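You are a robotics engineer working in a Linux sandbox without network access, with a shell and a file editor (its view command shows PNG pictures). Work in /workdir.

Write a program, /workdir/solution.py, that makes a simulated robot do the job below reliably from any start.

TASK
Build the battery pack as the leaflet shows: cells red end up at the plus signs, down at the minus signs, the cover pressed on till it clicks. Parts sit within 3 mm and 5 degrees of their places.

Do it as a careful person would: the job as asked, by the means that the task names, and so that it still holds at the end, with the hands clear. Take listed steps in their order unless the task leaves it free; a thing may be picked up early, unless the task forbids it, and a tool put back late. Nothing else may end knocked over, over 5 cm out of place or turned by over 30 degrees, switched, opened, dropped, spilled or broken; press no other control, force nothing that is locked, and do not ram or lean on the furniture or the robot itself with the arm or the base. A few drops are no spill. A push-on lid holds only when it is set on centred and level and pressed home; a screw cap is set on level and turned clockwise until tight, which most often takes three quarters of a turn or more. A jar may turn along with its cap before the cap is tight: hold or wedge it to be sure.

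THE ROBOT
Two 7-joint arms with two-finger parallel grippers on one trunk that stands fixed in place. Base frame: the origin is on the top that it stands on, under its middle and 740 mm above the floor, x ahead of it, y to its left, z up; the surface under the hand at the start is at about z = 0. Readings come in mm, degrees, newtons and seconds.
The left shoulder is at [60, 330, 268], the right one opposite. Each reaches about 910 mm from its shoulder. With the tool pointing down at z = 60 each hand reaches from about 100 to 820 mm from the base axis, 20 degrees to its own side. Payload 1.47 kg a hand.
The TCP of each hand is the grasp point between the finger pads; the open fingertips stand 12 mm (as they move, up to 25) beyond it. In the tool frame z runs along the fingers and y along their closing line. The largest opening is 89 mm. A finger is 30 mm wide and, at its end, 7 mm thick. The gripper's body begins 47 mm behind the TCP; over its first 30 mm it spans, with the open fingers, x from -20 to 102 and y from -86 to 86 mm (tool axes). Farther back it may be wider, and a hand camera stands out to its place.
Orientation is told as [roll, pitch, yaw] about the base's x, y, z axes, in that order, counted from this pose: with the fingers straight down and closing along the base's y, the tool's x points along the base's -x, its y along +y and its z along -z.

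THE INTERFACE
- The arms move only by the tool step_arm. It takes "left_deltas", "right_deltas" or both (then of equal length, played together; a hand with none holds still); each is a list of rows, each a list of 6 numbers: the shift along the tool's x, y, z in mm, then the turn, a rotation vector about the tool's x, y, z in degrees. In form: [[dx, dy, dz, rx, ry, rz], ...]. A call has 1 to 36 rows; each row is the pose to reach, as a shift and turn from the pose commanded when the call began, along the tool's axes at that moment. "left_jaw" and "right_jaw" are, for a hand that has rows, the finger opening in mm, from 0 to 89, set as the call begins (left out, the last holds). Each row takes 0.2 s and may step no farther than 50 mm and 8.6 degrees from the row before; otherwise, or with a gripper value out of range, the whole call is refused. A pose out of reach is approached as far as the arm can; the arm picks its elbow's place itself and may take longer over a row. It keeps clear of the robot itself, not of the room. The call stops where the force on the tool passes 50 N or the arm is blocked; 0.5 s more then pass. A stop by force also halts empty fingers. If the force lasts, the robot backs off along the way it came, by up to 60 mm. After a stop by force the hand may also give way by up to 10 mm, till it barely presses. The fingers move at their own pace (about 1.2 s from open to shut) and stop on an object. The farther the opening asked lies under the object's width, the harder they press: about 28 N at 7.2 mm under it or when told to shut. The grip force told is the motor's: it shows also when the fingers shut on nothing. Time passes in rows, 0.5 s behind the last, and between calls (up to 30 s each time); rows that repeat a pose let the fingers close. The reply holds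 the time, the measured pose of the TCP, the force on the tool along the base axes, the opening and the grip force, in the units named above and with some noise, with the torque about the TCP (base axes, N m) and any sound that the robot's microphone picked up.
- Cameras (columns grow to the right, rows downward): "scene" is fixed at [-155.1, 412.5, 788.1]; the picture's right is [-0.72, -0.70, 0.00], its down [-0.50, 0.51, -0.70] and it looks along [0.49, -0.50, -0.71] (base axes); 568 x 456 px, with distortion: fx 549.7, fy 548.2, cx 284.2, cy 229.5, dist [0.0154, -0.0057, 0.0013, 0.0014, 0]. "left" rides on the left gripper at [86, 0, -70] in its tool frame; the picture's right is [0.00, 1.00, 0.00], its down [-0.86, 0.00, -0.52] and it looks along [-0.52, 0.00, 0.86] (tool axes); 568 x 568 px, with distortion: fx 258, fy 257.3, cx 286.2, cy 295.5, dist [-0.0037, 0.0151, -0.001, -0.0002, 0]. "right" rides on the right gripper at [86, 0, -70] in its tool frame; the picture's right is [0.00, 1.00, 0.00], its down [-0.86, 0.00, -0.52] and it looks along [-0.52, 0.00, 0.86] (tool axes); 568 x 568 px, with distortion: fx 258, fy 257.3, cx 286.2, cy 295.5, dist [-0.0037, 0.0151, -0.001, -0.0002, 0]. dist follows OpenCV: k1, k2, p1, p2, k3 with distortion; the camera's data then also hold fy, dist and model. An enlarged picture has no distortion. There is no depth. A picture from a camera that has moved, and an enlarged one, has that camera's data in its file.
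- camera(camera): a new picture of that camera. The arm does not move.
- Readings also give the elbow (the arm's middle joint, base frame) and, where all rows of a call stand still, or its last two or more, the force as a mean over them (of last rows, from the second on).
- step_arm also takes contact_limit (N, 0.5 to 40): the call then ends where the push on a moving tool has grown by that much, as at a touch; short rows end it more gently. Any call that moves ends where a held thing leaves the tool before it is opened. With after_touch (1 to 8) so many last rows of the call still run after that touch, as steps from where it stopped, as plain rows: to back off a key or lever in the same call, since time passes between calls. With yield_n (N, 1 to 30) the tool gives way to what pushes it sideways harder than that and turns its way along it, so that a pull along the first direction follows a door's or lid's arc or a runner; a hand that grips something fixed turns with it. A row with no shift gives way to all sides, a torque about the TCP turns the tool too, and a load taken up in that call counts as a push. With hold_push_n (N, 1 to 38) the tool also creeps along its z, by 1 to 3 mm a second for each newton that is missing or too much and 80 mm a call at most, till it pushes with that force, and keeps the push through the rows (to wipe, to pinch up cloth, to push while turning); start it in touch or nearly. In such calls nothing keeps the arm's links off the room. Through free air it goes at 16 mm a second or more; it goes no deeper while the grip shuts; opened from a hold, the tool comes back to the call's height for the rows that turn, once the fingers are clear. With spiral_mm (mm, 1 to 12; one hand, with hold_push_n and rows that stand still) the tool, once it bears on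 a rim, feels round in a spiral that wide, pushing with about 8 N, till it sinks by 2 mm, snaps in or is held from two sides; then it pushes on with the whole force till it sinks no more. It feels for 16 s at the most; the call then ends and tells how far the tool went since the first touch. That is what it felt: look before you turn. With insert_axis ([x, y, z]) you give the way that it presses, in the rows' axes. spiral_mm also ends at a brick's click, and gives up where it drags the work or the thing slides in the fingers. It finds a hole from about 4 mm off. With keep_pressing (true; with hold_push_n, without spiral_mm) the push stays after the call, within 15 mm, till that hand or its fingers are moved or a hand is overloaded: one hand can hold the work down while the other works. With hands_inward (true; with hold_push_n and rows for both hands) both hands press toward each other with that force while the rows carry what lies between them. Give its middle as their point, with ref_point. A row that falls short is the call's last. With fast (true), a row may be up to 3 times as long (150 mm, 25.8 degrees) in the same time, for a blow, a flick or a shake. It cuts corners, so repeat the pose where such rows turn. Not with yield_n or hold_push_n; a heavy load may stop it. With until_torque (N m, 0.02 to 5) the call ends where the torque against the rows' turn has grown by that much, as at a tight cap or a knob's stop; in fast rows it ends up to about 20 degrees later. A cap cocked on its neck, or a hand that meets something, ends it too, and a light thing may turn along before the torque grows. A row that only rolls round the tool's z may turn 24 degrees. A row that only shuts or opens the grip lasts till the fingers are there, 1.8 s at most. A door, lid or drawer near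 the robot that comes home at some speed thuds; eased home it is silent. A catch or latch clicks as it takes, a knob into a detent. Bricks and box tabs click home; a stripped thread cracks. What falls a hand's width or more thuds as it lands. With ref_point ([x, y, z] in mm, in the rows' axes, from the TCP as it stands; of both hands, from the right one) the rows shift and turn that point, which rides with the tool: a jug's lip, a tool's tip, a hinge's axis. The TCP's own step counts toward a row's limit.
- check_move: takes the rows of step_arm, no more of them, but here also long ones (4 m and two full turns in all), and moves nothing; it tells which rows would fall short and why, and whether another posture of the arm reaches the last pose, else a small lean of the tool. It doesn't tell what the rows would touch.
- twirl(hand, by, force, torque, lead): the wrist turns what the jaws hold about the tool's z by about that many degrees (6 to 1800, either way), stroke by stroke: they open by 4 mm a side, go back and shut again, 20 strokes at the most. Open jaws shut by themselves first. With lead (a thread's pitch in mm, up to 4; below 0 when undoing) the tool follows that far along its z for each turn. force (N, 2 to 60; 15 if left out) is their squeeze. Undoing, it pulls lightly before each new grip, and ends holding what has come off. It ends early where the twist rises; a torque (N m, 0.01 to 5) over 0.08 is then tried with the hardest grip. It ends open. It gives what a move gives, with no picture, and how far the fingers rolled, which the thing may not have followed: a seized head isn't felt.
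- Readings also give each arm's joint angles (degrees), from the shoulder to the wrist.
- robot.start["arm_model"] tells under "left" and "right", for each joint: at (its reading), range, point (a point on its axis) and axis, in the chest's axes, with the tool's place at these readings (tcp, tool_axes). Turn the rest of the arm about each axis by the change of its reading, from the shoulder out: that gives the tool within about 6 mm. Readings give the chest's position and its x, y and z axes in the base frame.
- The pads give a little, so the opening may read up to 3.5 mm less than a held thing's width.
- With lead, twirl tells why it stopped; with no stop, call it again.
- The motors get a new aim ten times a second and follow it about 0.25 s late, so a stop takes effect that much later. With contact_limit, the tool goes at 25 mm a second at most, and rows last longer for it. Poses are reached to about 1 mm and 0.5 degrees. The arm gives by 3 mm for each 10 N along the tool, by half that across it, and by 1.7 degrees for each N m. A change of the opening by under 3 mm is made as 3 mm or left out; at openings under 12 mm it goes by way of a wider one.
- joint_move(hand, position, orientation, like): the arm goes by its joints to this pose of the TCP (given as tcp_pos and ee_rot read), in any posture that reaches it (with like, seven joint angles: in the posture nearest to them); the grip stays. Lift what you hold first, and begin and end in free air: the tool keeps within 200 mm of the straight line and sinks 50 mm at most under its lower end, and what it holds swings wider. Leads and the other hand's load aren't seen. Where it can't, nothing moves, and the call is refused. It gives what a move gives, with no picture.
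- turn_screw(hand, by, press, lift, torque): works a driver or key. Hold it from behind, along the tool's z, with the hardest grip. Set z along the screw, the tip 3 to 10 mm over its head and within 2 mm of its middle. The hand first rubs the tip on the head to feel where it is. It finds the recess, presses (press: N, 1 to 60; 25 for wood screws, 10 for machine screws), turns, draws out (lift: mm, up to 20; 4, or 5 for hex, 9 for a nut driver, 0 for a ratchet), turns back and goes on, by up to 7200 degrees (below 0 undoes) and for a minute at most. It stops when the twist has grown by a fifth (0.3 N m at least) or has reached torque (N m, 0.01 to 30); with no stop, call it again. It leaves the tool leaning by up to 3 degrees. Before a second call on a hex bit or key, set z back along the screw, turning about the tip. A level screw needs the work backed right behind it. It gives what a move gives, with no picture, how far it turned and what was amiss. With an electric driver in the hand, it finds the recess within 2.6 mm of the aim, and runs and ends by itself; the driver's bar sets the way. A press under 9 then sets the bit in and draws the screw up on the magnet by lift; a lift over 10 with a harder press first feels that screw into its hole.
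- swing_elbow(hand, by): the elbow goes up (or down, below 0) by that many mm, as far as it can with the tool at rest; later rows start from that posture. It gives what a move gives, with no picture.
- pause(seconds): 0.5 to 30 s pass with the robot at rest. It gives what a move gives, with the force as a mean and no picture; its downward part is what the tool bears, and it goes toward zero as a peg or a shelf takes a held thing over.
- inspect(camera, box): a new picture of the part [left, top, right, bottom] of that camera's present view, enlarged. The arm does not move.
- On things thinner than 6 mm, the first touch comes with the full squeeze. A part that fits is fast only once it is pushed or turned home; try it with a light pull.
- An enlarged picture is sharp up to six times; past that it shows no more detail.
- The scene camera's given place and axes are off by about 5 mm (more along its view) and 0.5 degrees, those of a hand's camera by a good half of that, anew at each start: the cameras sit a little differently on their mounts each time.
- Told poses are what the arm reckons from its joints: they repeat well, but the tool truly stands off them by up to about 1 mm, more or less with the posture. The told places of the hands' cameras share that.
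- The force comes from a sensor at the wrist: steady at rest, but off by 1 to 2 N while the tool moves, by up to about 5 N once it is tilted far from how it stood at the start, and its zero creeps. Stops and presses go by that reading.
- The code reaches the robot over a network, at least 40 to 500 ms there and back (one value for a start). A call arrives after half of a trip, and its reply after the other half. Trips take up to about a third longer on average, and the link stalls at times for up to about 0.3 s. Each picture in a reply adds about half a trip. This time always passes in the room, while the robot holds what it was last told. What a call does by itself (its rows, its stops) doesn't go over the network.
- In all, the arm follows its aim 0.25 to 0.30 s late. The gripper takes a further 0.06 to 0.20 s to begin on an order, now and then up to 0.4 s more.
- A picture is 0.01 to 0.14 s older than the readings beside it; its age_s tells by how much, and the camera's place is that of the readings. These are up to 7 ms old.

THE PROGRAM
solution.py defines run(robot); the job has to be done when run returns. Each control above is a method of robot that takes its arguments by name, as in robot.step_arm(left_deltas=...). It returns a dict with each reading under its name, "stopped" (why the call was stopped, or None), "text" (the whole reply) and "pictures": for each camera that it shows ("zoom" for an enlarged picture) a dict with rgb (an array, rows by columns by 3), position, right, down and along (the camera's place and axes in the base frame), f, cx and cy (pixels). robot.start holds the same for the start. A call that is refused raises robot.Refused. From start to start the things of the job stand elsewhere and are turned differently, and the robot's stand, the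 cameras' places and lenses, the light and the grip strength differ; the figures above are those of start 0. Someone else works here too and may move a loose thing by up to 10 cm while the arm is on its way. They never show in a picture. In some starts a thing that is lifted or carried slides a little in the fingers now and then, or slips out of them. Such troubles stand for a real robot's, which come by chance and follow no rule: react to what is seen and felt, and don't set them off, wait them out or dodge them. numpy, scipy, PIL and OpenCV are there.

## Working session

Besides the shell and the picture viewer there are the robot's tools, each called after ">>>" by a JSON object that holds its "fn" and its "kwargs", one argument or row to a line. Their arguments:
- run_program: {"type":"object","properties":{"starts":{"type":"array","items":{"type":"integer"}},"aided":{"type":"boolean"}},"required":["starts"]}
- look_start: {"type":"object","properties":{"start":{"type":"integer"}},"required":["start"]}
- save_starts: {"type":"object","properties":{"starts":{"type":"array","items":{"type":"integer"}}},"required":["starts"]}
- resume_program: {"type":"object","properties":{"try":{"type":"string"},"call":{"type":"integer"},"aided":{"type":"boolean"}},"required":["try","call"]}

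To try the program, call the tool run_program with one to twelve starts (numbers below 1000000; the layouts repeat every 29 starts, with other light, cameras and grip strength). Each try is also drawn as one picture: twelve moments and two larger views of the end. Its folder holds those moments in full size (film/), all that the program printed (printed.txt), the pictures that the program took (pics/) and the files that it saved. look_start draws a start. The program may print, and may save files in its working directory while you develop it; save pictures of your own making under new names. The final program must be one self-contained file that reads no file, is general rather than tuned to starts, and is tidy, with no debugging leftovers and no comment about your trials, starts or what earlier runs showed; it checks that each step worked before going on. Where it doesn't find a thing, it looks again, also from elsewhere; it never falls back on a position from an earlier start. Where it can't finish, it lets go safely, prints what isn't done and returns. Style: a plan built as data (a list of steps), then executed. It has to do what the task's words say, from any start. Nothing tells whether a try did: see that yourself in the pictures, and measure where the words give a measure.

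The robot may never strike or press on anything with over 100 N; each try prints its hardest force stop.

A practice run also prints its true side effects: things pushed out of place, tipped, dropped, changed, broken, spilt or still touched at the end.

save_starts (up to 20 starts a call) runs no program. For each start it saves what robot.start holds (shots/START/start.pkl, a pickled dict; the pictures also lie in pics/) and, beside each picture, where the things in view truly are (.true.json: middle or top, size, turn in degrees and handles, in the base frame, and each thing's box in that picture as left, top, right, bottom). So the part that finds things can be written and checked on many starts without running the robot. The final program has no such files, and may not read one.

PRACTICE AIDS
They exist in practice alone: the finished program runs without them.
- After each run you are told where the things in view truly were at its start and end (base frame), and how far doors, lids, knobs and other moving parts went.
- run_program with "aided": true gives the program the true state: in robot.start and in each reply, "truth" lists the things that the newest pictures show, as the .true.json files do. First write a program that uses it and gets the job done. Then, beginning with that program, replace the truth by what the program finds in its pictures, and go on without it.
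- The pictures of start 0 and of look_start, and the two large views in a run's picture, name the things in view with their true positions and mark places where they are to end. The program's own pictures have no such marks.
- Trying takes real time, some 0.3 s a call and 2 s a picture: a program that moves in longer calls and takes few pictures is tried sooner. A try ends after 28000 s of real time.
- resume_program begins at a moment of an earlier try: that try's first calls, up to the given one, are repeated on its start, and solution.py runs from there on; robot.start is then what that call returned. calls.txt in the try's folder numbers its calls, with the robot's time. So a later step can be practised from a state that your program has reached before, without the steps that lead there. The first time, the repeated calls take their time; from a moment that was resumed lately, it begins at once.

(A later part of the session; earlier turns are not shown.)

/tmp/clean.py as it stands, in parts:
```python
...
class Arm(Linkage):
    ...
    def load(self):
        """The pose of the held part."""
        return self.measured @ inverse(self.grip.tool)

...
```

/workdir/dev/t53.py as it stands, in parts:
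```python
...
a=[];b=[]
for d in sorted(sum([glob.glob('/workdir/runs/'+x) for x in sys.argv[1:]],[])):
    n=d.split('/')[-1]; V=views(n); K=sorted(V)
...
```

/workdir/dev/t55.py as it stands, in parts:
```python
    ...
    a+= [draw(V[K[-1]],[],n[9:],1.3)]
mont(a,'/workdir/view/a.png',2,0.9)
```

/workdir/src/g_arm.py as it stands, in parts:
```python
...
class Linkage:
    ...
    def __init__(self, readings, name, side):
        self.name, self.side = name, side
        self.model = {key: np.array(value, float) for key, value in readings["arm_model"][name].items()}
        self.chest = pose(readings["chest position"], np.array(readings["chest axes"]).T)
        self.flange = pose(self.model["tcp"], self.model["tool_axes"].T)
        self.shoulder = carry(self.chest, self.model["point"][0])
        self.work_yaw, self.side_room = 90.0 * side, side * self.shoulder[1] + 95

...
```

>>> {"fn": "run_program", "kwargs": {
  "starts": [228,236,237,238,239,240,241,242,243,244,245,246]
}}

```text
start 228: the program ran to its end; ended at 465 s after 254 calls; force stops 0; side effects: none; picture: runs/023_start228/film.png
truly, at the start (base frame, mm): green cell middle [199.0, 145.0, 44.0], turned -90.0 degrees; green cell middle [199.0, 95.0, 44.0], turned -90.0 degrees; green cell middle [199.0, 45.0, 44.0], turned -90.0 degrees; green cell middle [249.0, 170.0, 44.0], turned -90.0 degrees; green cell middle [249.0, 120.0, 44.0], turned -90.0 degrees; green cell middle [249.0, 70.0, 44.0], turned -90.0 degrees; green cell middle [249.0, 20.0, 44.0], turned -90.0 degrees; green cell middle [330.0, 126.0, 42.0], turned 173.0 degrees; green cell middle [299.0, 95.0, 44.0], turned -90.0 degrees; green cell middle [349.0, 30.0, 42.0], turned 20.0 degrees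; blue circuit board middle [372.0, 95.0, 37.0], turned -90.0 degrees; white cell spacer middle [274.0, -473.0, 22.0], turned -88.0 degrees; yellow contact plate middle [352.0, -471.0, 19.0], turned -88.0 degrees; red pack cover middle [159.0, -470.0, 26.0], turned -9.0 degrees; battery leaflet middle [526.0, -269.0, 133.0], turned -95.0 degrees; cell housing middle [299.0, -200.0, 53.0], turned -90.0 degrees
truly, at the end (base frame, mm): green cell middle [302.0, -242.0, 51.0], turned 173.0 degrees; green cell middle [302.0, -221.0, 51.0], turned -90.0 degrees; green cell middle [281.0, -200.0, 51.0], turned 19.0 degrees; blue circuit board middle [316.0, -200.0, 55.0], turned -90.0 degrees; red pack cover middle [295.0, -200.0, 79.0], turned -90.0 degrees; cell board middle [279.0, 95.0, 15.0], turned -90.0 degrees; orange t-shirt middle [405.0, -714.0, 35.0], its own corners (two of the hem, then the upper outer ends) [[410.0, -633.0, 2.0], [428.0, -709.0, 1.0], [307.0, -730.0, 1.0], [478.0, -653.0, 3.0]], the middle of its top edge [353.0, -806.0, 2.0], 17% lying open; pack parts board middle [258.0, -474.0, 9.0], turned -88.0 degrees; battery leaflet middle [526.0, -269.0, 133.0], turned -95.0 degrees; cell housing middle [299.0, -200.0, 53.0], turned -90.0 degrees; pack jig middle [295.0, -200.0, 16.0], turned -90.0 degrees
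Done: housing found.
Done: arms ready.
Done: housing measured by the right hand.
Done: housing measured by the left hand.
Done: cell, red end up, in bore 1.
Done: cell, red end up, in bore 2.
Done: cell, red end up, in bore 5.
Done: cell, red end up, in bore 6.
Done: cell, red end up, in bore 9.
Done: cell, red end up, in bore 10.
Done: cell, red end down, in bore 3.
Done: cell, red end down, in bore 4.
Done: cell, red end down, in bore 7.
Done: cell, red end down, in bore 8.
Done: circuit board in its slot.
Done: spacer over the cells.
Done: contact plate on the pins.
Trying again: the right elbow has no room for that move.
Done: cover pressed on.

start 236: the program ran to its end; ended at 406 s after 246 calls; force stops 0; side effects: none; picture: runs/023_start236/film.png
truly, at the start (base frame, mm): green cell middle [202.0, 390.0, 33.0], turned -161.0 degrees; green cell middle [270.0, 335.0, 44.0], turned -90.0 degrees; green cell middle [198.0, 282.0, 33.0], turned 12.0 degrees; green cell middle [320.0, 410.0, 44.0], turned -90.0 degrees; green cell middle [320.0, 360.0, 44.0], turned -90.0 degrees; green cell middle [320.0, 310.0, 44.0], turned -90.0 degrees; green cell middle [320.0, 260.0, 44.0], turned -90.0 degrees; green cell middle [370.0, 385.0, 44.0], turned -90.0 degrees; green cell middle [370.0, 335.0, 44.0], turned -90.0 degrees; green cell middle [370.0, 285.0, 44.0], turned -90.0 degrees; blue circuit board middle [443.0, 335.0, 37.0], turned -90.0 degrees; white cell spacer middle [359.0, -222.0, 22.0], turned -97.0 degrees; yellow contact plate middle [437.0, -232.0, 19.0], turned -97.0 degrees; red pack cover middle [265.0, -179.0, 26.0], turned -85.0 degrees; battery leaflet middle [603.0, 50.0, 133.0], turned -90.0 degrees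; cell housing middle [349.0, 50.0, 53.0], turned -90.0 degrees
truly, at the end (base frame, mm): green cell middle [330.0, 8.0, 51.0], turned 124.0 degrees; green cell middle [330.0, 29.0, 51.0], turned -90.0 degrees; green cell middle [351.0, 71.0, 51.0], turned -91.0 degrees; green cell middle [330.0, 92.0, 51.0], turned -91.0 degrees; green cell middle [330.0, 71.0, 51.0], turned -90.0 degrees; green cell middle [330.0, 50.0, 51.0], turned -90.0 degrees; green cell middle [351.0, 93.0, 51.0], turned -90.0 degrees; green cell middle [351.0, 30.0, 51.0], turned -87.0 degrees; green cell middle [351.0, 50.0, 51.0], turned -89.0 degrees; blue circuit board middle [365.0, 50.0, 55.0], turned -90.0 degrees; red pack cover middle [344.0, 51.0, 79.0], turned -90.0 degrees; cell board middle [350.0, 335.0, 15.0], turned -90.0 degrees; pack parts board middle [344.0, -220.0, 9.0], turned -97.0 degrees; orange t-shirt middle [455.0, -464.0, 35.0], its own corners (two of the hem, then the upper outer ends) [[460.0, -383.0, 2.0], [478.0, -459.0, 1.0], [357.0, -480.0, 1.0], [528.0, -403.0, 3.0]], the middle of its top edge [403.0, -555.0, 2.0], 17% lying open; cell housing middle [348.0, 51.0, 53.0], turned -90.0 degrees; pack jig middle [345.0, 50.0, 16.0], turned -90.0 degrees
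Done: housing found.
Done: arms ready.
Done: housing measured by the right hand.
Done: housing measured by the left hand.
Done: cell, red end up, in bore 1.
Done: cell, red end up, in bore 2.
Done: cell, red end up, in bore 5.
Done: cell, red end up, in bore 6.
Done: cell, red end up, in bore 9.
Done: cell, red end up, in bore 10.
Done: cell, red end down, in bore 3.
Done: cell, red end down, in bore 4.
Done: cell, red end down, in bore 7.
Done: cell, red end down, in bore 8.
Done: circuit board in its slot.
Done: spacer over the cells.
Done: contact plate on the pins.
Done: cover pressed on.

start 237: the program ran to its end; ended at 398 s after 232 calls; force stops 0; side effects: none; picture: runs/023_start237/film.png
truly, at the start (base frame, mm): green cell middle [277.0, 386.0, 44.0], turned -87.0 degrees; green cell middle [279.0, 336.0, 44.0], turned -87.0 degrees; green cell middle [201.0, 282.0, 33.0], turned -89.0 degrees; green cell middle [325.0, 413.0, 44.0], turned -87.0 degrees; green cell middle [328.0, 364.0, 44.0], turned -87.0 degrees; green cell middle [330.0, 314.0, 44.0], turned -87.0 degrees; green cell middle [332.0, 264.0, 44.0], turned -87.0 degrees; green cell middle [377.0, 391.0, 44.0], turned -87.0 degrees; green cell middle [379.0, 341.0, 44.0], turned -87.0 degrees; green cell middle [426.0, 262.0, 42.0], turned -178.0 degrees; blue circuit board middle [452.0, 344.0, 37.0], turned -87.0 degrees; white cell spacer middle [343.0, -256.0, 22.0], turned -90.0 degrees; yellow contact plate middle [421.0, -257.0, 19.0], turned -90.0 degrees; red pack cover middle [234.0, -189.0, 26.0], turned -53.0 degrees; battery leaflet middle [603.0, 50.0, 133.0], turned -90.0 degrees; cell housing middle [349.0, 50.0, 53.0], turned -90.0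 degrees
truly, at the end (base frame, mm): green cell middle [331.0, 92.0, 51.0], turned -85.0 degrees; green cell middle [352.0, 29.0, 51.0], turned -81.0 degrees; green cell middle [331.0, 8.0, 51.0], turned -126.0 degrees; green cell middle [331.0, 71.0, 51.0], turned -86.0 degrees; green cell middle [331.0, 50.0, 51.0], turned -86.0 degrees; green cell middle [331.0, 29.0, 51.0], turned -85.0 degrees; green cell middle [352.0, 93.0, 51.0], turned -88.0 degrees; green cell middle [352.0, 50.0, 51.0], turned -86.0 degrees; green cell middle [352.0, 71.0, 51.0], turned -86.0 degrees; green cell middle [352.0, 8.0, 51.0], turned -177.0 degrees; blue circuit board middle [367.0, 50.0, 55.0], turned -90.0 degrees; red pack cover middle [345.0, 50.0, 79.0], turned -90.0 degrees; cell board middle [359.0, 340.0, 15.0], turned -87.0 degrees; pack parts board middle [327.0, -256.0, 9.0], turned -90.0 degrees; orange t-shirt middle [455.0, -464.0, 35.0], its own corners (two of the hem, then the upper outer ends) [[460.0, -383.0, 2.0], [478.0, -459.0, 1.0], [357.0, -480.0, 1.0], [528.0, -403.0, 3.0]], the middle of its top edge [402.0, -556.0, 2.0], 17% lying open; cell housing middle [349.0, 50.0, 53.0], turned -90.0 degrees
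Done: housing found.
Done: arms ready.
Done: housing measured by the right hand.
Done: housing measured by the left hand.
Done: cell, red end up, in bore 1.
Done: cell, red end up, in bore 2.
Done: cell, red end up, in bore 5.
Done: cell, red end up, in bore 6.
Done: cell, red end up, in bore 9.
Done: cell, red end up, in bore 10.
Done: cell, red end down, in bore 3.
Done: cell, red end down, in bore 4.
Done: cell, red end down, in bore 7.
Done: cell, red end down, in bore 8.
Done: circuit board in its slot.
Done: spacer over the cells.
Done: contact plate on the pins.
Done: cover pressed on.

start 238: the program ran to its end; ended at 461 s after 239 calls; force stops 0; side effects: none; picture: runs/023_start238/film.png
truly, at the start (base frame, mm): green cell middle [212.0, 238.0, 33.0], turned -164.0 degrees; green cell middle [270.0, 185.0, 44.0], turned -90.0 degrees; green cell middle [234.0, 134.0, 42.0], turned 7.0 degrees; green cell middle [320.0, 260.0, 44.0], turned -90.0 degrees; green cell middle [320.0, 210.0, 44.0], turned -90.0 degrees; green cell middle [320.0, 160.0, 44.0], turned -90.0 degrees; green cell middle [320.0, 110.0, 44.0], turned -90.0 degrees; green cell middle [370.0, 235.0, 44.0], turned -90.0 degrees; green cell middle [370.0, 185.0, 44.0], turned -90.0 degrees; green cell middle [370.0, 135.0, 44.0], turned -90.0 degrees; blue circuit board middle [443.0, 185.0, 37.0], turned -90.0 degrees; white cell spacer middle [369.0, -381.0, 22.0], turned -92.0 degrees; yellow contact plate middle [447.0, -384.0, 19.0], turned -92.0 degrees; red pack cover middle [275.0, -320.0, 26.0], turned 69.0 degrees; cell board middle [350.0, 185.0, 15.0], turned -90.0 degrees; cell housing middle [349.0, -100.0, 53.0], turned -90.0 degrees
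truly, at the end (base frame, mm): green cell middle [330.0, -142.0, 51.0], turned -178.0 degrees; green cell middle [351.0, -121.0, 51.0], turned -100.0 degrees; green cell middle [352.0, -142.0, 51.0], turned 10.0 degrees; green cell middle [351.0, -79.0, 51.0], turned -90.0 degrees; green cell middle [351.0, -57.0, 51.0], turned -91.0 degrees; green cell middle [330.0, -121.0, 51.0], turned -90.0 degrees; green cell middle [330.0, -57.0, 51.0], turned -84.0 degrees; green cell middle [330.0, -100.0, 51.0], turned -90.0 degrees; green cell middle [330.0, -79.0, 51.0], turned -85.0 degrees; green cell middle [351.0, -100.0, 51.0], turned -90.0 degrees; blue circuit board middle [365.0, -99.0, 55.0], turned -90.0 degrees; red pack cover middle [345.0, -100.0, 79.0], turned 90.0 degrees; cell board middle [350.0, 185.0, 15.0], turned -90.0 degrees; pack parts board middle [353.0, -380.0, 9.0], turned -92.0 degrees; orange t-shirt middle [455.0, -614.0, 35.0], its own corners (two of the hem, then the upper outer ends) [[460.0, -533.0, 2.0], [478.0, -609.0, 1.0], [357.0, -630.0, 1.0], [528.0, -553.0, 3.0]], the middle of its top edge [402.0, -706.0, 2.0], 17% lying open; cell housing middle [349.0, -100.0, 53.0], turned -90.0 degrees
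Done: housing found.
Done: arms ready.
Done: housing measured by the right hand.
Done: housing measured by the left hand.
Done: cell, red end up, in bore 1.
Done: cell, red end up, in bore 2.
Done: cell, red end up, in bore 5.
Done: cell, red end up, in bore 6.
Done: cell, red end up, in bore 9.
Done: cell, red end up, in bore 10.
Done: cell, red end down, in bore 3.
Done: cell, red end down, in bore 4.
Done: cell, red end down, in bore 7.
Done: cell, red end down, in bore 8.
Done: circuit board in its slot.
Done: spacer over the cells.
Done: contact plate on the pins.
Done: cover pressed on.

start 239: the program ran to its end; ended at 448 s after 260 calls; force stops 0; side effects: none; picture: runs/023_start239/film.png
truly, at the start (base frame, mm): green cell middle [193.0, 398.0, 9.0], turned 93.0 degrees; green cell middle [283.0, 335.0, 44.0], turned -91.0 degrees; green cell middle [283.0, 285.0, 44.0], turned -91.0 degrees; green cell middle [335.0, 409.0, 44.0], turned -91.0 degrees; green cell middle [334.0, 359.0, 44.0], turned -91.0 degrees; green cell middle [333.0, 309.0, 44.0], turned -91.0 degrees; green cell middle [355.0, 187.0, 16.0], turned 169.0 degrees; green cell middle [384.0, 383.0, 44.0], turned -91.0 degrees; green cell middle [383.0, 333.0, 44.0], turned -91.0 degrees; green cell middle [433.0, 258.0, 42.0], turned 16.0 degrees; blue circuit board middle [456.0, 332.0, 37.0], turned -91.0 degrees; white cell spacer middle [369.0, -236.0, 22.0], turned -87.0 degrees; yellow contact plate middle [447.0, -233.0, 19.0], turned -87.0 degrees; red pack cover middle [247.0, -164.0, 26.0], turned 46.0 degrees; cell housing middle [349.0, 50.0, 53.0], turned -90.0 degrees; pack jig middle [345.0, 50.0, 16.0], turned -90.0 degrees
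truly, at the end (base frame, mm): green cell middle [331.0, 8.0, 51.0], turned -125.0 degrees; green cell middle [351.0, 29.0, 51.0], turned -91.0 degrees; green cell middle [330.0, 50.0, 51.0], turned -91.0 degrees; green cell middle [330.0, 71.0, 51.0], turned -91.0 degrees; green cell middle [351.0, 50.0, 51.0], turned -91.0 degrees; green cell middle [331.0, 29.0, 51.0], turned -91.0 degrees; green cell middle [352.0, 8.0, 51.0], turned -48.0 degrees; green cell middle [351.0, 92.0, 51.0], turned -91.0 degrees; green cell middle [351.0, 71.0, 51.0], turned -90.0 degrees; green cell middle [330.0, 93.0, 51.0], turned 10.0 degrees; blue circuit board middle [366.0, 51.0, 55.0], turned -90.0 degrees; red pack cover middle [345.0, 50.0, 79.0], turned 90.0 degrees; cell board middle [363.0, 334.0, 15.0], turned -91.0 degrees; pack parts board middle [353.0, -237.0, 9.0], turned -87.0 degrees; orange t-shirt middle [455.0, -464.0, 35.0], its own corners (two of the hem, then the upper outer ends) [[460.0, -383.0, 2.0], [478.0, -459.0, 1.0], [357.0, -480.0, 1.0], [528.0, -403.0, 3.0]], the middle of its top edge [403.0, -555.0, 2.0], 17% lying open; cell housing middle [349.0, 50.0, 53.0], turned -90.0 degrees
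Done: housing found.
Done: arms ready.
Done: housing measured by the right hand.
Done: housing measured by the left hand.
Done: cell, red end up, in bore 1.
Done: cell, red end up, in bore 2.
Done: cell, red end up, in bore 5.
Done: cell, red end up, in bore 6.
Done: cell, red end up, in bore 9.
Done: cell, red end up, in bore 10.
Done: cell, red end down, in bore 3.
Done: cell, red end down, in bore 4.
Done: cell, red end down, in bore 7.
Done: cell, red end down, in bore 8.
Done: circuit board in its slot.
Done: spacer over the cells.
Done: contact plate on the pins.
Done: cover pressed on.

start 240: the program ran to its end; ended at 435 s after 248 calls; force stops 0; side effects: none; picture: runs/023_start240/film.png
truly, at the start (base frame, mm): green cell middle [270.0, 289.0, 44.0], turned -92.0 degrees; green cell middle [268.0, 239.0, 44.0], turned -92.0 degrees; green cell middle [266.0, 190.0, 44.0], turned -92.0 degrees; green cell middle [321.0, 312.0, 44.0], turned -92.0 degrees; green cell middle [319.0, 262.0, 44.0], turned -92.0 degrees; green cell middle [317.0, 212.0, 44.0], turned -92.0 degrees; green cell middle [314.0, 162.0, 44.0], turned -92.0 degrees; green cell middle [370.0, 285.0, 44.0], turned -92.0 degrees; green cell middle [368.0, 235.0, 44.0], turned -92.0 degrees; green cell middle [452.0, 158.0, 42.0], turned 141.0 degrees; blue circuit board middle [440.0, 232.0, 37.0], turned -92.0 degrees; white cell spacer middle [369.0, -323.0, 22.0], turned -82.0 degrees; yellow contact plate middle [446.0, -312.0, 19.0], turned -82.0 degrees; red pack cover middle [282.0, -336.0, 26.0], turned -82.0 degrees; cell board middle [348.0, 236.0, 15.0], turned -92.0 degrees; battery leaflet middle [606.0, -27.0, 133.0], turned -90.0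 degrees
truly, at the end (base frame, mm): green cell middle [331.0, -92.0, 51.0], turned -94.0 degrees; green cell middle [330.0, -71.0, 51.0], turned -94.0 degrees; green cell middle [331.0, -8.0, 51.0], turned -95.0 degrees; green cell middle [351.0, -29.0, 51.0], turned -101.0 degrees; green cell middle [351.0, -92.0, 51.0], turned -95.0 degrees; green cell middle [331.0, -29.0, 51.0], turned -94.0 degrees; green cell middle [351.0, -8.0, 51.0], turned -93.0 degrees; green cell middle [351.0, -50.0, 51.0], turned -93.0 degrees; green cell middle [352.0, -71.0, 51.0], turned -96.0 degrees; green cell middle [330.0, -50.0, 51.0], turned 147.0 degrees; blue circuit board middle [366.0, -50.0, 55.0], turned -90.0 degrees; red pack cover middle [345.0, -50.0, 79.0], turned -90.0 degrees; cell board middle [348.0, 236.0, 15.0], turned -92.0 degrees; pack parts board middle [353.0, -326.0, 9.0], turned -82.0 degrees; orange t-shirt middle [455.0, -564.0, 35.0], its own corners (two of the hem, then the upper outer ends) [[460.0, -483.0, 2.0], [478.0, -559.0, 1.0], [357.0, -580.0, 1.0], [528.0, -503.0, 3.0]], the middle of its top edge [402.0, -656.0, 2.0], 17% lying open; cell housing middle [349.0, -50.0, 53.0], turned -90.0 degrees
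Done: housing found.
Done: arms ready.
Done: housing measured by the right hand.
Done: housing measured by the left hand.
Done: cell, red end up, in bore 1.
Done: cell, red end up, in bore 2.
Done: cell, red end up, in bore 5.
Done: cell, red end up, in bore 6.
Done: cell, red end up, in bore 9.
Done: cell, red end up, in bore 10.
Done: cell, red end down, in bore 3.
Done: cell, red end down, in bore 4.
Done: cell, red end down, in bore 7.
Done: cell, red end down, in bore 8.
Done: circuit board in its slot.
Done: spacer over the cells.
Done: contact plate on the pins.
Done: cover pressed on.

start 241: the program ran to its end; ended at 375 s after 229 calls; force stops 0; side effects: none; picture: runs/023_start241/film.png
truly, at the start (base frame, mm): green cell middle [181.0, 285.0, 33.0], turned 178.0 degrees; green cell middle [270.0, 235.0, 44.0], turned -90.0 degrees; green cell middle [270.0, 185.0, 44.0], turned -90.0 degrees; green cell middle [320.0, 310.0, 44.0], turned -90.0 degrees; green cell middle [320.0, 260.0, 44.0], turned -90.0 degrees; green cell middle [320.0, 210.0, 44.0], turned -90.0 degrees; green cell middle [320.0, 160.0, 44.0], turned -90.0 degrees; green cell middle [370.0, 285.0, 44.0], turned -90.0 degrees; green cell middle [370.0, 235.0, 44.0], turned -90.0 degrees; green cell middle [370.0, 185.0, 44.0], turned -90.0 degrees; blue circuit board middle [443.0, 235.0, 37.0], turned -90.0 degrees; white cell spacer middle [374.0, -336.0, 22.0], turned -88.0 degrees; yellow contact plate middle [451.0, -334.0, 19.0], turned -88.0 degrees; red pack cover middle [256.0, -311.0, 26.0], turned -94.0 degrees; cell housing middle [349.0, -50.0, 53.0], turned -90.0 degrees; pack jig middle [345.0, -50.0, 16.0], turned -90.0 degrees
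truly, at the end (base frame, mm): green cell middle [330.0, -70.0, 51.0], turned -94.0 degrees; green cell middle [351.0, -7.0, 51.0], turned -90.0 degrees; blue circuit board middle [365.0, -50.0, 55.0], turned -90.0 degrees; red pack cover middle [345.0, -50.0, 79.0], turned -90.0 degrees; cell board middle [350.0, 235.0, 15.0], turned -90.0 degrees; pack parts board middle [358.0, -337.0, 9.0], turned -88.0 degrees; orange t-shirt middle [455.0, -564.0, 35.0], its own corners (two of the hem, then the upper outer ends) [[460.0, -483.0, 2.0], [478.0, -559.0, 1.0], [357.0, -580.0, 1.0], [528.0, -503.0, 3.0]], the middle of its top edge [402.0, -656.0, 2.0], 17% lying open; cell housing middle [349.0, -50.0, 53.0], turned -90.0 degrees; pack jig middle [345.0, -50.0, 16.0], turned -90.0 degrees
Done: housing found.
Done: arms ready.
Done: housing measured by the right hand.
Done: housing measured by the left hand.
Done: cell, red end up, in bore 1.
Done: cell, red end up, in bore 2.
Done: cell, red end up, in bore 5.
Done: cell, red end up, in bore 6.
Done: cell, red end up, in bore 9.
Done: cell, red end up, in bore 10.
Done: cell, red end down, in bore 3.
Done: cell, red end down, in bore 4.
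Done: cell, red end down, in bore 7.
Done: cell, red end down, in bore 8.
Done: circuit board in its slot.
Done: spacer over the cells.
Done: contact plate on the pins.
Done: cover pressed on.

start 242: the program ran to its end; ended at 390 s after 238 calls; force stops 0; side effects: none; picture: runs/023_start242/film.png
truly, at the start (base frame, mm): green cell middle [172.0, 180.0, 33.0], turned -47.0 degrees; green cell middle [256.0, 127.0, 44.0], turned -84.0 degrees; green cell middle [262.0, 77.0, 44.0], turned -84.0 degrees; green cell middle [298.0, 206.0, 44.0], turned -84.0 degrees; green cell middle [304.0, 157.0, 44.0], turned -84.0 degrees; green cell middle [309.0, 107.0, 44.0], turned -84.0 degrees; green cell middle [314.0, 57.0, 44.0], turned -84.0 degrees; green cell middle [351.0, 187.0, 44.0], turned -84.0 degrees; green cell middle [356.0, 137.0, 44.0], turned -84.0 degrees; green cell middle [361.0, 87.0, 44.0], turned -84.0 degrees; blue circuit board middle [429.0, 144.0, 37.0], turned -84.0 degrees; white cell spacer middle [331.0, -439.0, 22.0], turned -95.0 degrees; yellow contact plate middle [409.0, -445.0, 19.0], turned -95.0 degrees; red pack cover middle [244.0, -432.0, 26.0], turned -95.0 degrees; cell board middle [336.0, 135.0, 15.0], turned -84.0 degrees; cell housing middle [349.0, -150.0, 53.0], turned -90.0 degrees
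truly, at the end (base frame, mm): green cell middle [331.0, -171.0, 51.0], turned -78.0 degrees; green cell middle [352.0, -150.0, 51.0], turned -84.0 degrees; green cell middle [352.0, -171.0, 51.0], turned -77.0 degrees; green cell middle [351.0, -192.0, 51.0], turned -77.0 degrees; green cell middle [352.0, -128.0, 51.0], turned -78.0 degrees; green cell middle [352.0, -108.0, 51.0], turned -84.0 degrees; green cell middle [331.0, -150.0, 51.0], turned -77.0 degrees; green cell middle [331.0, -129.0, 51.0], turned -77.0 degrees; green cell middle [331.0, -108.0, 51.0], turned -78.0 degrees; blue circuit board middle [366.0, -150.0, 55.0], turned -90.0 degrees; red pack cover middle [345.0, -150.0, 79.0], turned -90.0 degrees; cell board middle [336.0, 135.0, 15.0], turned -84.0 degrees; pack parts board middle [315.0, -437.0, 9.0], turned -95.0 degrees; orange t-shirt middle [455.0, -664.0, 35.0], its own corners (two of the hem, then the upper outer ends) [[460.0, -583.0, 2.0], [478.0, -659.0, 1.0], [357.0, -680.0, 1.0], [528.0, -603.0, 3.0]], the middle of its top edge [402.0, -756.0, 2.0], 17% lying open; cell housing middle [349.0, -150.0, 53.0], turned -90.0 degrees; pack jig middle [345.0, -150.0, 16.0], turned -90.0 degrees
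Done: housing found.
Done: arms ready.
Done: housing measured by the right hand.
Done: housing measured by the left hand.
Done: cell, red end up, in bore 1.
Done: cell, red end up, in bore 2.
Done: cell, red end up, in bore 5.
Done: cell, red end up, in bore 6.
Done: cell, red end up, in bore 9.
Done: cell, red end up, in bore 10.
Done: cell, red end down, in bore 3.
Done: cell, red end down, in bore 4.
Done: cell, red end down, in bore 7.
Done: cell, red end down, in bore 8.
Done: circuit board in its slot.
Done: spacer over the cells.
Done: contact plate on the pins.
Done: cover pressed on.

start 243: the program ran to its end; ended at 453 s after 237 calls; force stops 0; side effects: none; picture: runs/023_start243/film.png
truly, at the start (base frame, mm): green cell middle [182.0, 279.0, 33.0], turned -116.0 degrees; green cell middle [277.0, 242.0, 44.0], turned -92.0 degrees; green cell middle [220.0, 199.0, 33.0], turned 25.0 degrees; green cell middle [330.0, 315.0, 44.0], turned -92.0 degrees; green cell middle [328.0, 265.0, 44.0], turned -92.0 degrees; green cell middle [327.0, 215.0, 44.0], turned -92.0 degrees; green cell middle [311.0, 125.0, 33.0], turned 20.0 degrees; green cell middle [379.0, 289.0, 44.0], turned -92.0 degrees; green cell middle [377.0, 239.0, 44.0], turned -92.0 degrees; green cell middle [376.0, 189.0, 44.0], turned -92.0 degrees; blue circuit board middle [450.0, 237.0, 37.0], turned -92.0 degrees; white cell spacer middle [325.0, -360.0, 22.0], turned -89.0 degrees; yellow contact plate middle [403.0, -358.0, 19.0], turned -89.0 degrees; red pack cover middle [214.0, -293.0, 26.0], turned -4.0 degrees; cell board middle [357.0, 239.0, 15.0], turned -92.0 degrees; battery leaflet middle [577.0, -168.0, 133.0], turned -86.0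 degrees
truly, at the end (base frame, mm): green cell middle [331.0, -92.0, 51.0], turned -141.0 degrees; green cell middle [331.0, -71.0, 51.0], turned -93.0 degrees; green cell middle [331.0, -49.0, 51.0], turned 26.0 degrees; green cell middle [331.0, -29.0, 51.0], turned -93.0 degrees; green cell middle [331.0, -8.0, 51.0], turned -94.0 degrees; green cell middle [352.0, -70.0, 51.0], turned -94.0 degrees; green cell middle [352.0, -91.0, 51.0], turned 17.0 degrees; green cell middle [352.0, -8.0, 51.0], turned -99.0 degrees; green cell middle [352.0, -29.0, 51.0], turned -94.0 degrees; green cell middle [352.0, -49.0, 51.0], turned -92.0 degrees; blue circuit board middle [367.0, -49.0, 55.0], turned -90.0 degrees; red pack cover middle [345.0, -49.0, 79.0], turned 90.0 degrees; cell board middle [357.0, 239.0, 15.0], turned -92.0 degrees; pack parts board middle [309.0, -360.0, 9.0], turned -89.0 degrees; orange t-shirt middle [455.0, -564.0, 35.0], its own corners (two of the hem, then the upper outer ends) [[460.0, -483.0, 2.0], [478.0, -559.0, 1.0], [357.0, -580.0, 1.0], [528.0, -503.0, 3.0]], the middle of its top edge [402.0, -656.0, 2.0], 17% lying open; battery leaflet middle [577.0, -168.0, 133.0], turned -86.0 degrees
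Done: housing found.
Done: arms ready.
Done: housing measured by the right hand.
Done: housing measured by the left hand.
Done: cell, red end up, in bore 1.
Done: cell, red end up, in bore 2.
Done: cell, red end up, in bore 5.
Done: cell, red end up, in bore 6.
Done: cell, red end up, in bore 9.
Done: cell, red end up, in bore 10.
Done: cell, red end down, in bore 3.
Done: cell, red end down, in bore 4.
Done: cell, red end down, in bore 7.
Done: cell, red end down, in bore 8.
Done: circuit board in its slot.
Done: spacer over the cells.
Done: contact plate on the pins.
Done: cover pressed on.

start 244: the program ran to its end; ended at 457 s after 253 calls; force stops 0; side effects: none; picture: runs/023_start244/film.png
truly, at the start (base frame, mm): green cell middle [196.0, 177.0, 33.0], turned -80.0 degrees; green cell middle [270.0, 135.0, 44.0], turned -90.0 degrees; green cell middle [228.0, 80.0, 42.0], turned 50.0 degrees; green cell middle [320.0, 210.0, 44.0], turned -90.0 degrees; green cell middle [320.0, 160.0, 44.0], turned -90.0 degrees; green cell middle [320.0, 110.0, 44.0], turned -90.0 degrees; green cell middle [320.0, 60.0, 44.0], turned -90.0 degrees; green cell middle [370.0, 185.0, 44.0], turned -90.0 degrees; green cell middle [370.0, 135.0, 44.0], turned -90.0 degrees; green cell middle [370.0, 85.0, 44.0], turned -90.0 degrees; blue circuit board middle [443.0, 135.0, 37.0], turned -90.0 degrees; white cell spacer middle [355.0, -421.0, 22.0], turned -90.0 degrees; yellow contact plate middle [433.0, -421.0, 19.0], turned -90.0 degrees; red pack cover middle [258.0, -374.0, 26.0], turned -116.0 degrees; cell housing middle [349.0, -150.0, 53.0], turned -90.0 degrees; pack jig middle [345.0, -150.0, 16.0], turned -90.0 degrees
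truly, at the end (base frame, mm): green cell middle [330.0, -191.0, 51.0], turned -77.0 degrees; green cell middle [330.0, -170.0, 51.0], turned -89.0 degrees; green cell middle [351.0, -191.0, 51.0], turned 50.0 degrees; green cell middle [351.0, -128.0, 51.0], turned -90.0 degrees; green cell middle [351.0, -150.0, 51.0], turned -90.0 degrees; green cell middle [330.0, -129.0, 51.0], turned -90.0 degrees; green cell middle [351.0, -107.0, 51.0], turned -90.0 degrees; green cell middle [330.0, -108.0, 51.0], turned -90.0 degrees; green cell middle [351.0, -170.0, 51.0], turned -89.0 degrees; green cell middle [330.0, -149.0, 51.0], turned -90.0 degrees; blue circuit board middle [366.0, -150.0, 55.0], turned -90.0 degrees; yellow contact plate middle [340.0, -149.0, 85.0], turned -90.0 degrees; red pack cover middle [345.0, -150.0, 79.0], turned -90.0 degrees; cell board middle [350.0, 135.0, 15.0], turned -90.0 degrees; pack parts board middle [339.0, -421.0, 9.0], turned -90.0 degrees; orange t-shirt middle [455.0, -664.0, 35.0], its own corners (two of the hem, then the upper outer ends) [[460.0, -583.0, 2.0], [478.0, -659.0, 1.0], [357.0, -680.0, 1.0], [528.0, -603.0, 3.0]], the middle of its top edge [402.0, -756.0, 2.0], 17% lying open
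Done: housing found.
Done: arms ready.
Done: housing measured by the right hand.
Done: housing measured by the left hand.
Done: cell, red end up, in bore 1.
Done: cell, red end up, in bore 2.
Done: cell, red end up, in bore 5.
Done: cell, red end up, in bore 6.
Done: cell, red end up, in bore 9.
Done: cell, red end up, in bore 10.
Done: cell, red end down, in bore 3.
Done: cell, red end down, in bore 4.
Done: cell, red end down, in bore 7.
Done: cell, red end down, in bore 8.
Done: circuit board in its slot.
Done: spacer over the cells.
Done: contact plate on the pins.
Done: cover pressed on.

start 245: the program ran to its end; ended at 434 s after 240 calls; force stops 0; side effects: none; picture: runs/023_start245/film.png
truly, at the start (base frame, mm): green cell middle [237.0, 290.0, 42.0], turned -103.0 degrees; green cell middle [267.0, 236.0, 44.0], turned -91.0 degrees; green cell middle [232.0, 177.0, 42.0], turned -94.0 degrees; green cell middle [318.0, 310.0, 44.0], turned -91.0 degrees; green cell middle [318.0, 260.0, 44.0], turned -91.0 degrees; green cell middle [317.0, 210.0, 44.0], turned -91.0 degrees; green cell middle [316.0, 160.0, 44.0], turned -91.0 degrees; green cell middle [406.0, 263.0, 42.0], turned 158.0 degrees; green cell middle [367.0, 234.0, 44.0], turned -91.0 degrees; green cell middle [367.0, 184.0, 44.0], turned -91.0 degrees; blue circuit board middle [440.0, 233.0, 37.0], turned -91.0 degrees; white cell spacer middle [364.0, -330.0, 22.0], turned -87.0 degrees; yellow contact plate middle [442.0, -326.0, 19.0], turned -87.0 degrees; red pack cover middle [276.0, -335.0, 26.0], turned -87.0 degrees; cell housing middle [349.0, -50.0, 53.0], turned -90.0 degrees; pack jig middle [345.0, -50.0, 16.0], turned -90.0 degrees
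truly, at the end (base frame, mm): green cell middle [331.0, -92.0, 51.0], turned -125.0 degrees; green cell middle [352.0, -71.0, 51.0], turned -91.0 degrees; green cell middle [352.0, -92.0, 51.0], turned -96.0 degrees; green cell middle [330.0, -29.0, 51.0], turned -94.0 degrees; green cell middle [352.0, -7.0, 51.0], turned -91.0 degrees; green cell middle [331.0, -71.0, 51.0], turned -90.0 degrees; green cell middle [352.0, -50.0, 51.0], turned -91.0 degrees; green cell middle [331.0, -50.0, 51.0], turned 159.0 degrees; green cell middle [351.0, -29.0, 51.0], turned -92.0 degrees; green cell middle [331.0, -8.0, 51.0], turned -91.0 degrees; blue circuit board middle [366.0, -50.0, 55.0], turned -90.0 degrees; red pack cover middle [345.0, -50.0, 79.0], turned -90.0 degrees; cell board middle [347.0, 235.0, 15.0], turned -91.0 degrees; pack parts board middle [348.0, -331.0, 9.0], turned -87.0 degrees; orange t-shirt middle [455.0, -564.0, 35.0], its own corners (two of the hem, then the upper outer ends) [[460.0, -483.0, 2.0], [478.0, -559.0, 1.0], [357.0, -580.0, 1.0], [528.0, -503.0, 3.0]], the middle of its top edge [403.0, -655.0, 2.0], 17% lying open; cell housing middle [349.0, -50.0, 53.0], turned -90.0 degrees
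Done: housing found.
Done: arms ready.
Done: housing measured by the right hand.
Done: housing measured by the left hand.
Done: cell, red end up, in bore 1.
Done: cell, red end up, in bore 2.
Done: cell, red end up, in bore 5.
Done: cell, red end up, in bore 6.
Done: cell, red end up, in bore 9.
Done: cell, red end up, in bore 10.
Done: cell, red end down, in bore 3.
Done: cell, red end down, in bore 4.
Done: cell, red end down, in bore 7.
Done: cell, red end down, in bore 8.
Done: circuit board in its slot.
Done: spacer over the cells.
Done: contact plate on the pins.
Done: cover pressed on.

start 246: the program ran to its end; ended at 634 s after 299 calls; force stops 0; side effects: none; picture: runs/023_start246/film.png
truly, at the start (base frame, mm): green cell middle [220.0, 435.0, 44.0], turned -90.0 degrees; green cell middle [220.0, 385.0, 44.0], turned -90.0 degrees; green cell middle [154.0, 341.0, 33.0], turned -67.0 degrees; green cell middle [270.0, 460.0, 44.0], turned -90.0 degrees; green cell middle [270.0, 410.0, 44.0], turned -90.0 degrees; green cell middle [270.0, 360.0, 44.0], turned -90.0 degrees; green cell middle [298.0, 240.0, 16.0], turned -176.0 degrees; green cell middle [320.0, 435.0, 44.0], turned -90.0 degrees; green cell middle [320.0, 385.0, 44.0], turned -90.0 degrees; green cell middle [320.0, 335.0, 44.0], turned -90.0 degrees; blue circuit board middle [393.0, 385.0, 37.0], turned -90.0 degrees; white cell spacer middle [282.0, -183.0, 22.0], turned -94.0 degrees; yellow contact plate middle [360.0, -188.0, 19.0], turned -94.0 degrees; orange t-shirt middle [405.0, -414.0, 35.0], its own corners (two of the hem, then the upper outer ends) [[410.0, -333.0, 2.0], [428.0, -409.0, 1.0], [307.0, -430.0, 1.0], [478.0, -353.0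, 3.0]], the middle of its top edge [352.0, -506.0, 2.0], 17% lying open; cell board middle [300.0, 385.0, 15.0], turned -90.0 degrees; pack parts board middle [267.0, -182.0, 9.0], turned -94.0 degrees
truly, at the end (base frame, mm): green cell middle [280.0, 100.0, 51.0], turned -145.0 degrees; green cell middle [302.0, 79.0, 51.0], turned -79.0 degrees; green cell middle [281.0, 79.0, 51.0], turned 154.0 degrees; green cell middle [281.0, 59.0, 51.0], turned 180.0 degrees; green cell middle [301.0, 143.0, 51.0], turned -89.0 degrees; green cell middle [280.0, 122.0, 51.0], turned -90.0 degrees; green cell middle [302.0, 58.0, 51.0], turned -2.0 degrees; green cell middle [302.0, 100.0, 51.0], turned -87.0 degrees; green cell middle [302.0, 121.0, 51.0], turned -89.0 degrees; green cell middle [280.0, 142.0, 51.0], turned -101.0 degrees; blue circuit board middle [317.0, 101.0, 55.0], turned -90.0 degrees; red pack cover middle [295.0, 100.0, 79.0], turned -90.0 degrees; cell board middle [300.0, 385.0, 15.0], turned -90.0 degrees; pack parts board middle [267.0, -182.0, 9.0], turned -94.0 degrees; orange t-shirt middle [405.0, -414.0, 35.0], its own corners (two of the hem, then the upper outer ends) [[410.0, -333.0, 2.0], [428.0, -409.0, 1.0], [307.0, -430.0, 1.0], [478.0, -353.0, 3.0]], the middle of its top edge [352.0, -506.0, 2.0], 17% lying open; cell housing middle [299.0, 100.0, 53.0], turned -90.0 degrees
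Done: housing found.
Done: arms ready.
Done: housing measured by the right hand.
Done: housing measured by the left hand.
Done: cell, red end up, in bore 1.
Done: cell, red end up, in bore 2.
Done: cell, red end up, in bore 5.
Done: cell, red end up, in bore 6.
Done: cell, red end up, in bore 9.
Done: cell, red end up, in bore 10.
Done: cell, red end down, in bore 3.
Done: cell, red end down, in bore 4.
Done: cell, red end down, in bore 7.
Done: cell, red end down, in bore 8.
Done: circuit board in its slot.
Done: spacer over the cells.
Done: contact plate on the pins.
Done: cover pressed on.
```

```bash
cd /workdir && cat > dev/verify.py <<'EOF'
"""verify.py 'glob': per run, the views of the pack after spacer, plate and cover (found by camera pose)."""
import glob, json, sys, cv2, numpy as np
rows=[]
for run in sorted(glob.glob('/workdir/runs/'+sys.argv[1])):
    fs=sorted(glob.glob(run+'/pics/*_zoom.json'))
    js=[json.load(open(f)) for f in fs]
    def centre(j):
        p,a=np.array(j['position']),np.array(j['along']); return p
    last=js[-1]
    # look-over views: slanted yaw, camera about 170 above the seat, near the last one or its mirror image
    keep=[f for f,j in zip(fs,js) if 0.5<abs(j['right'][0])<0.85 and 232<j['position'][2]<252 and np.linalg.norm(centre(j)[:2]-centre(last)[:2])<130]
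    keep=keep[-3:]
    ims=[cv2.resize(cv2.imread(f[:-4]+'png'),(260,260),interpolation=cv2.INTER_AREA) for f in keep]
    ims=[np.zeros((260,260,3),np.uint8)]*(3-len(ims))+ims
    im=np.hstack(ims); cv2.putText(im,run[-3:],(4,20),0,0.7,(255,0,0),2); rows.append(im)
if len(rows)%2: rows.append(rows[0]*0)
cv2.imwrite('/workdir/view/a.png',np.vstack([np.hstack(rows[i:i+2]) for i in range(0,len(rows),2)]))
EOF
python3 dev/verify.py '023*'; tail -28 runs/023_start228/calls.txt | tr '\n' ';'
```

```text
226 409.4 s step_arm;227 409.7 s inspect;228 411.1 s step_arm;229 413.1 s joint_move;230 418.1 s step_arm;231 421.6 s step_arm;232 421.8 s inspect;233 425.7 s step_arm;234 427.7 s step_arm;235 429.7 s step_arm;236 432.1 s step_arm;237 437.3 s step_arm;238 438.7 s step_arm;239 442.7 s joint_move;240 444.2 s step_arm;241 444.5 s inspect;242 445.0 s inspect;243 446.7 s step_arm;244 446.9 s inspect;245 450.4 s step_arm;246 452.9 s step_arm;247 454.9 s step_arm;248 456.4 s step_arm;249 457.5 s step_arm;250 458.9 s step_arm;251 461.4 s step_arm;252 461.7 s inspect;253 464.9 s step_arm;
```

View /workdir/view/a.png

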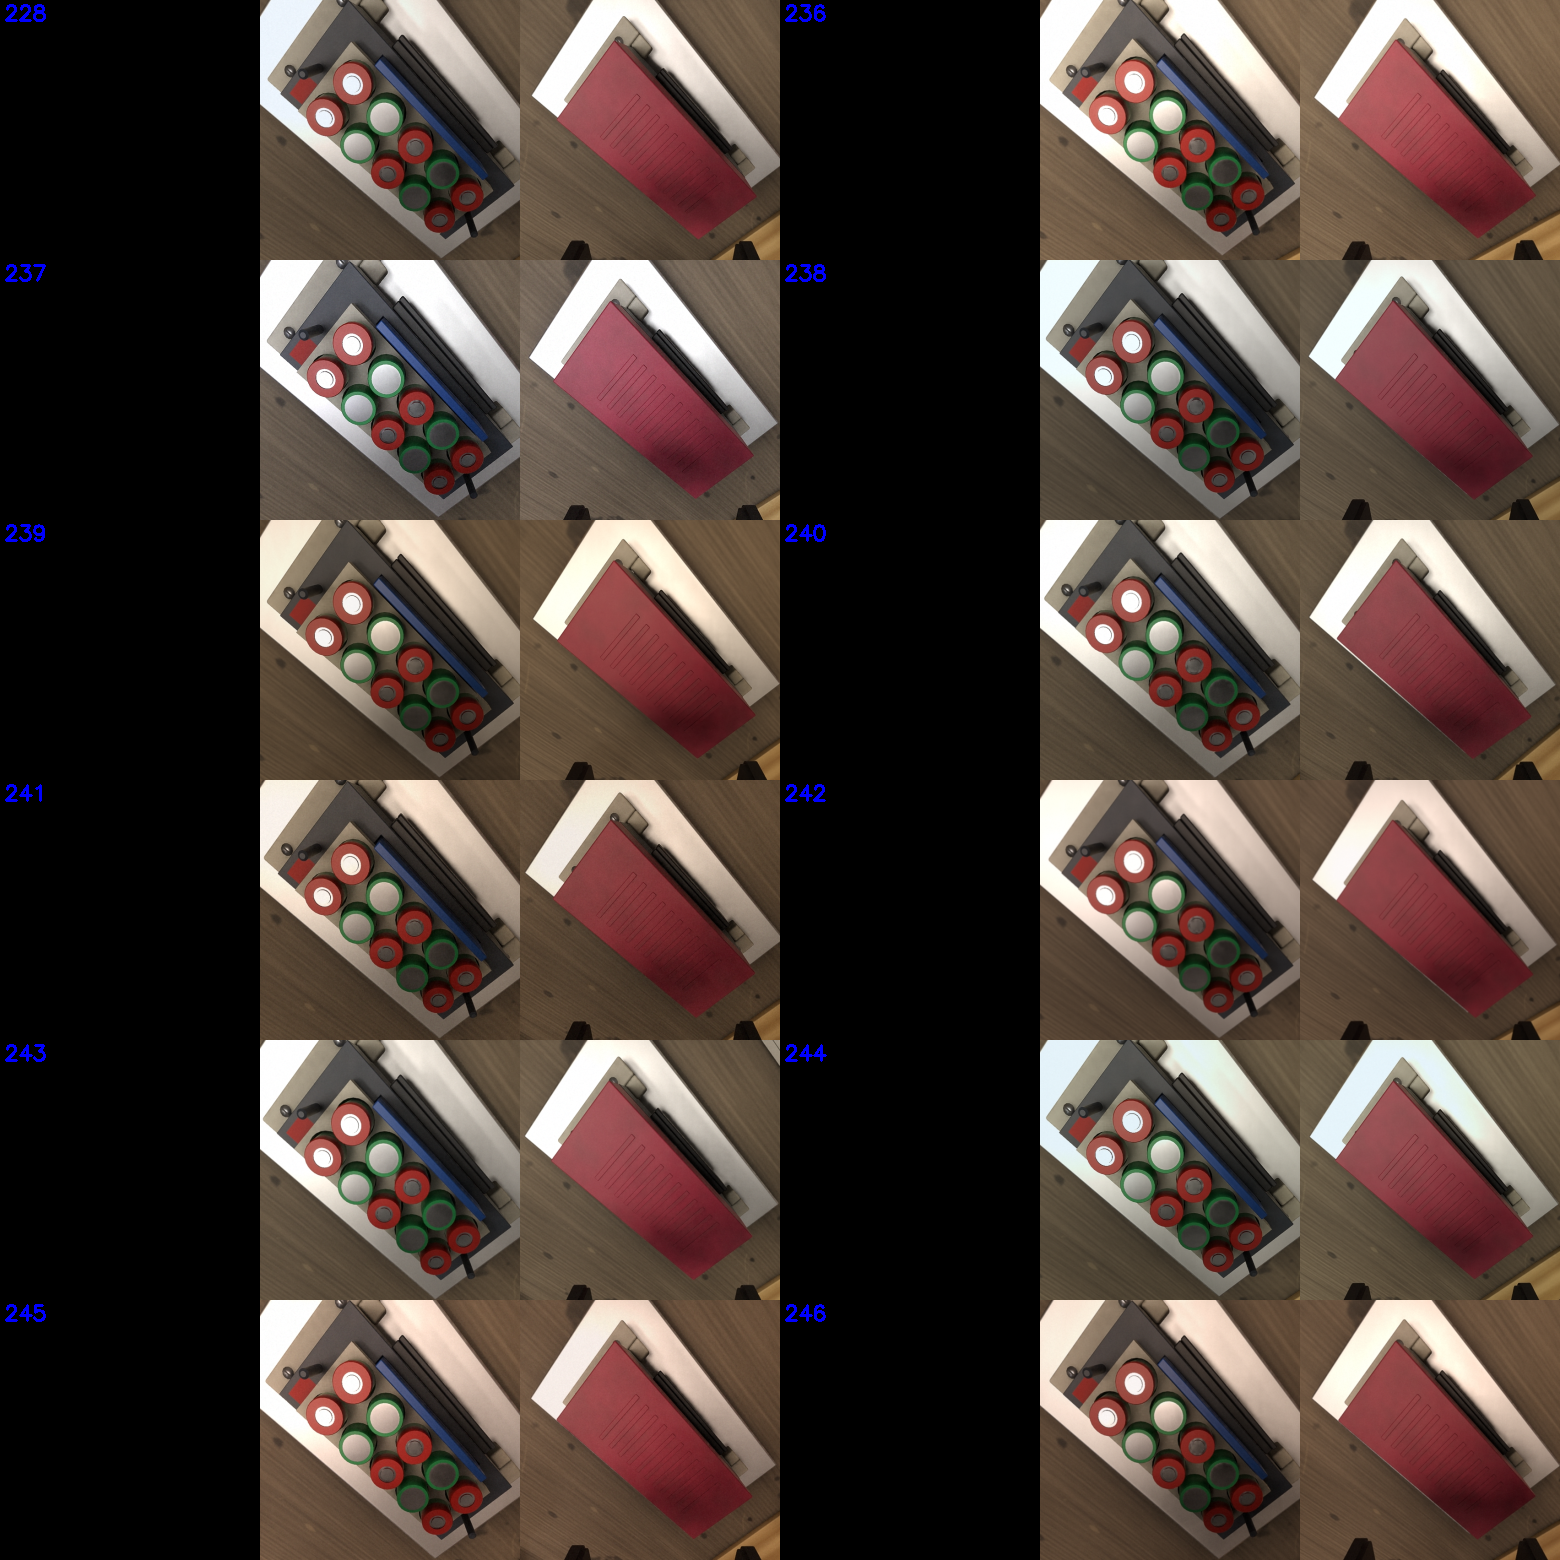

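View /workdir/runs/023_start228/film.png

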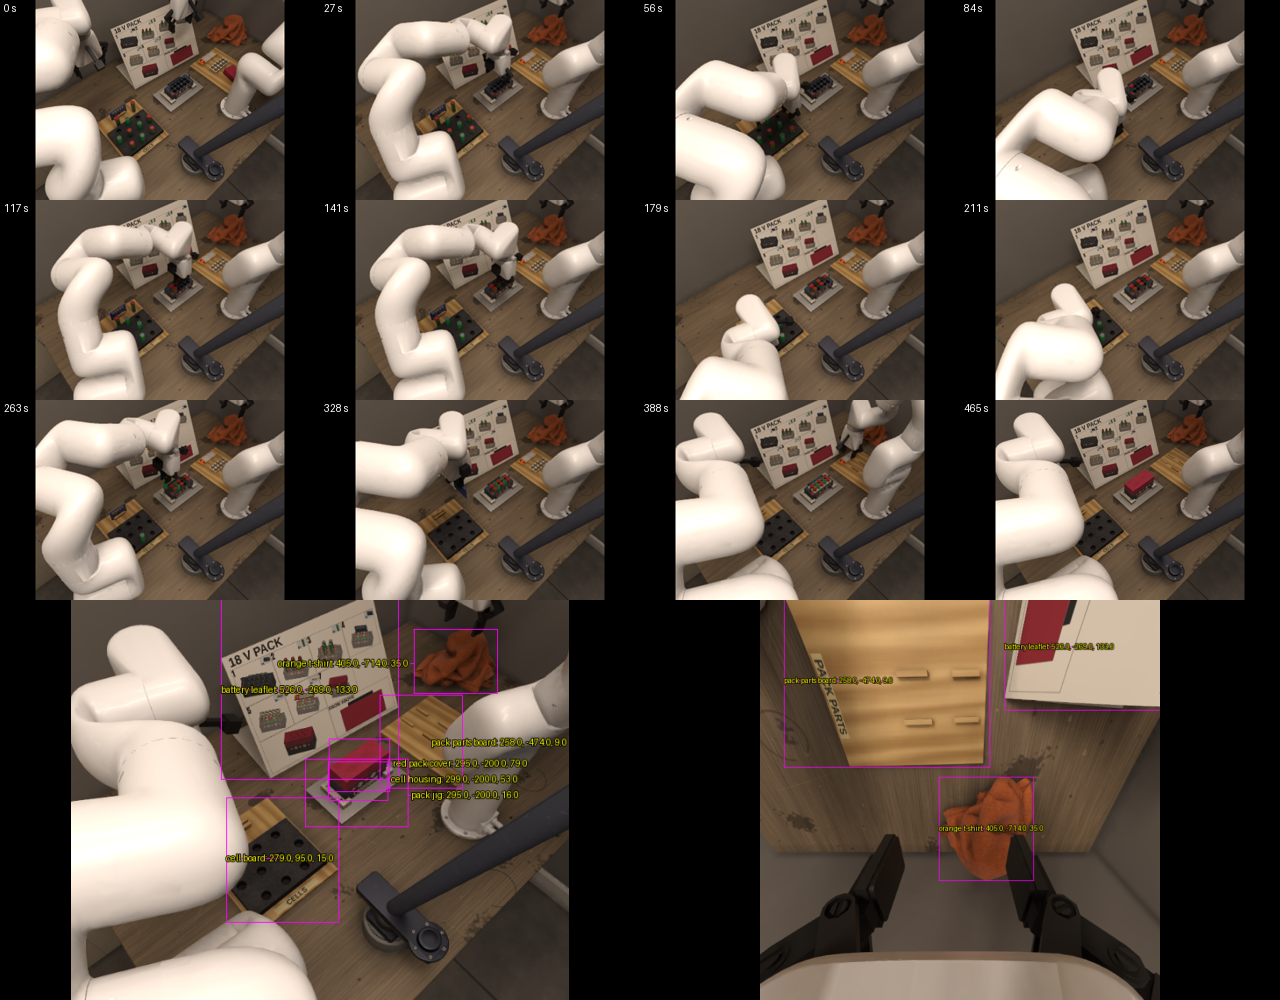

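```bash
cd /workdir && sed -i "s/<252 and/<260 and/" dev/verify.py && python3 dev/verify.py '023*' && md5sum solution.py
```

```text
b337b483ee43b5c05eb14f69a5949948  solution.py
```

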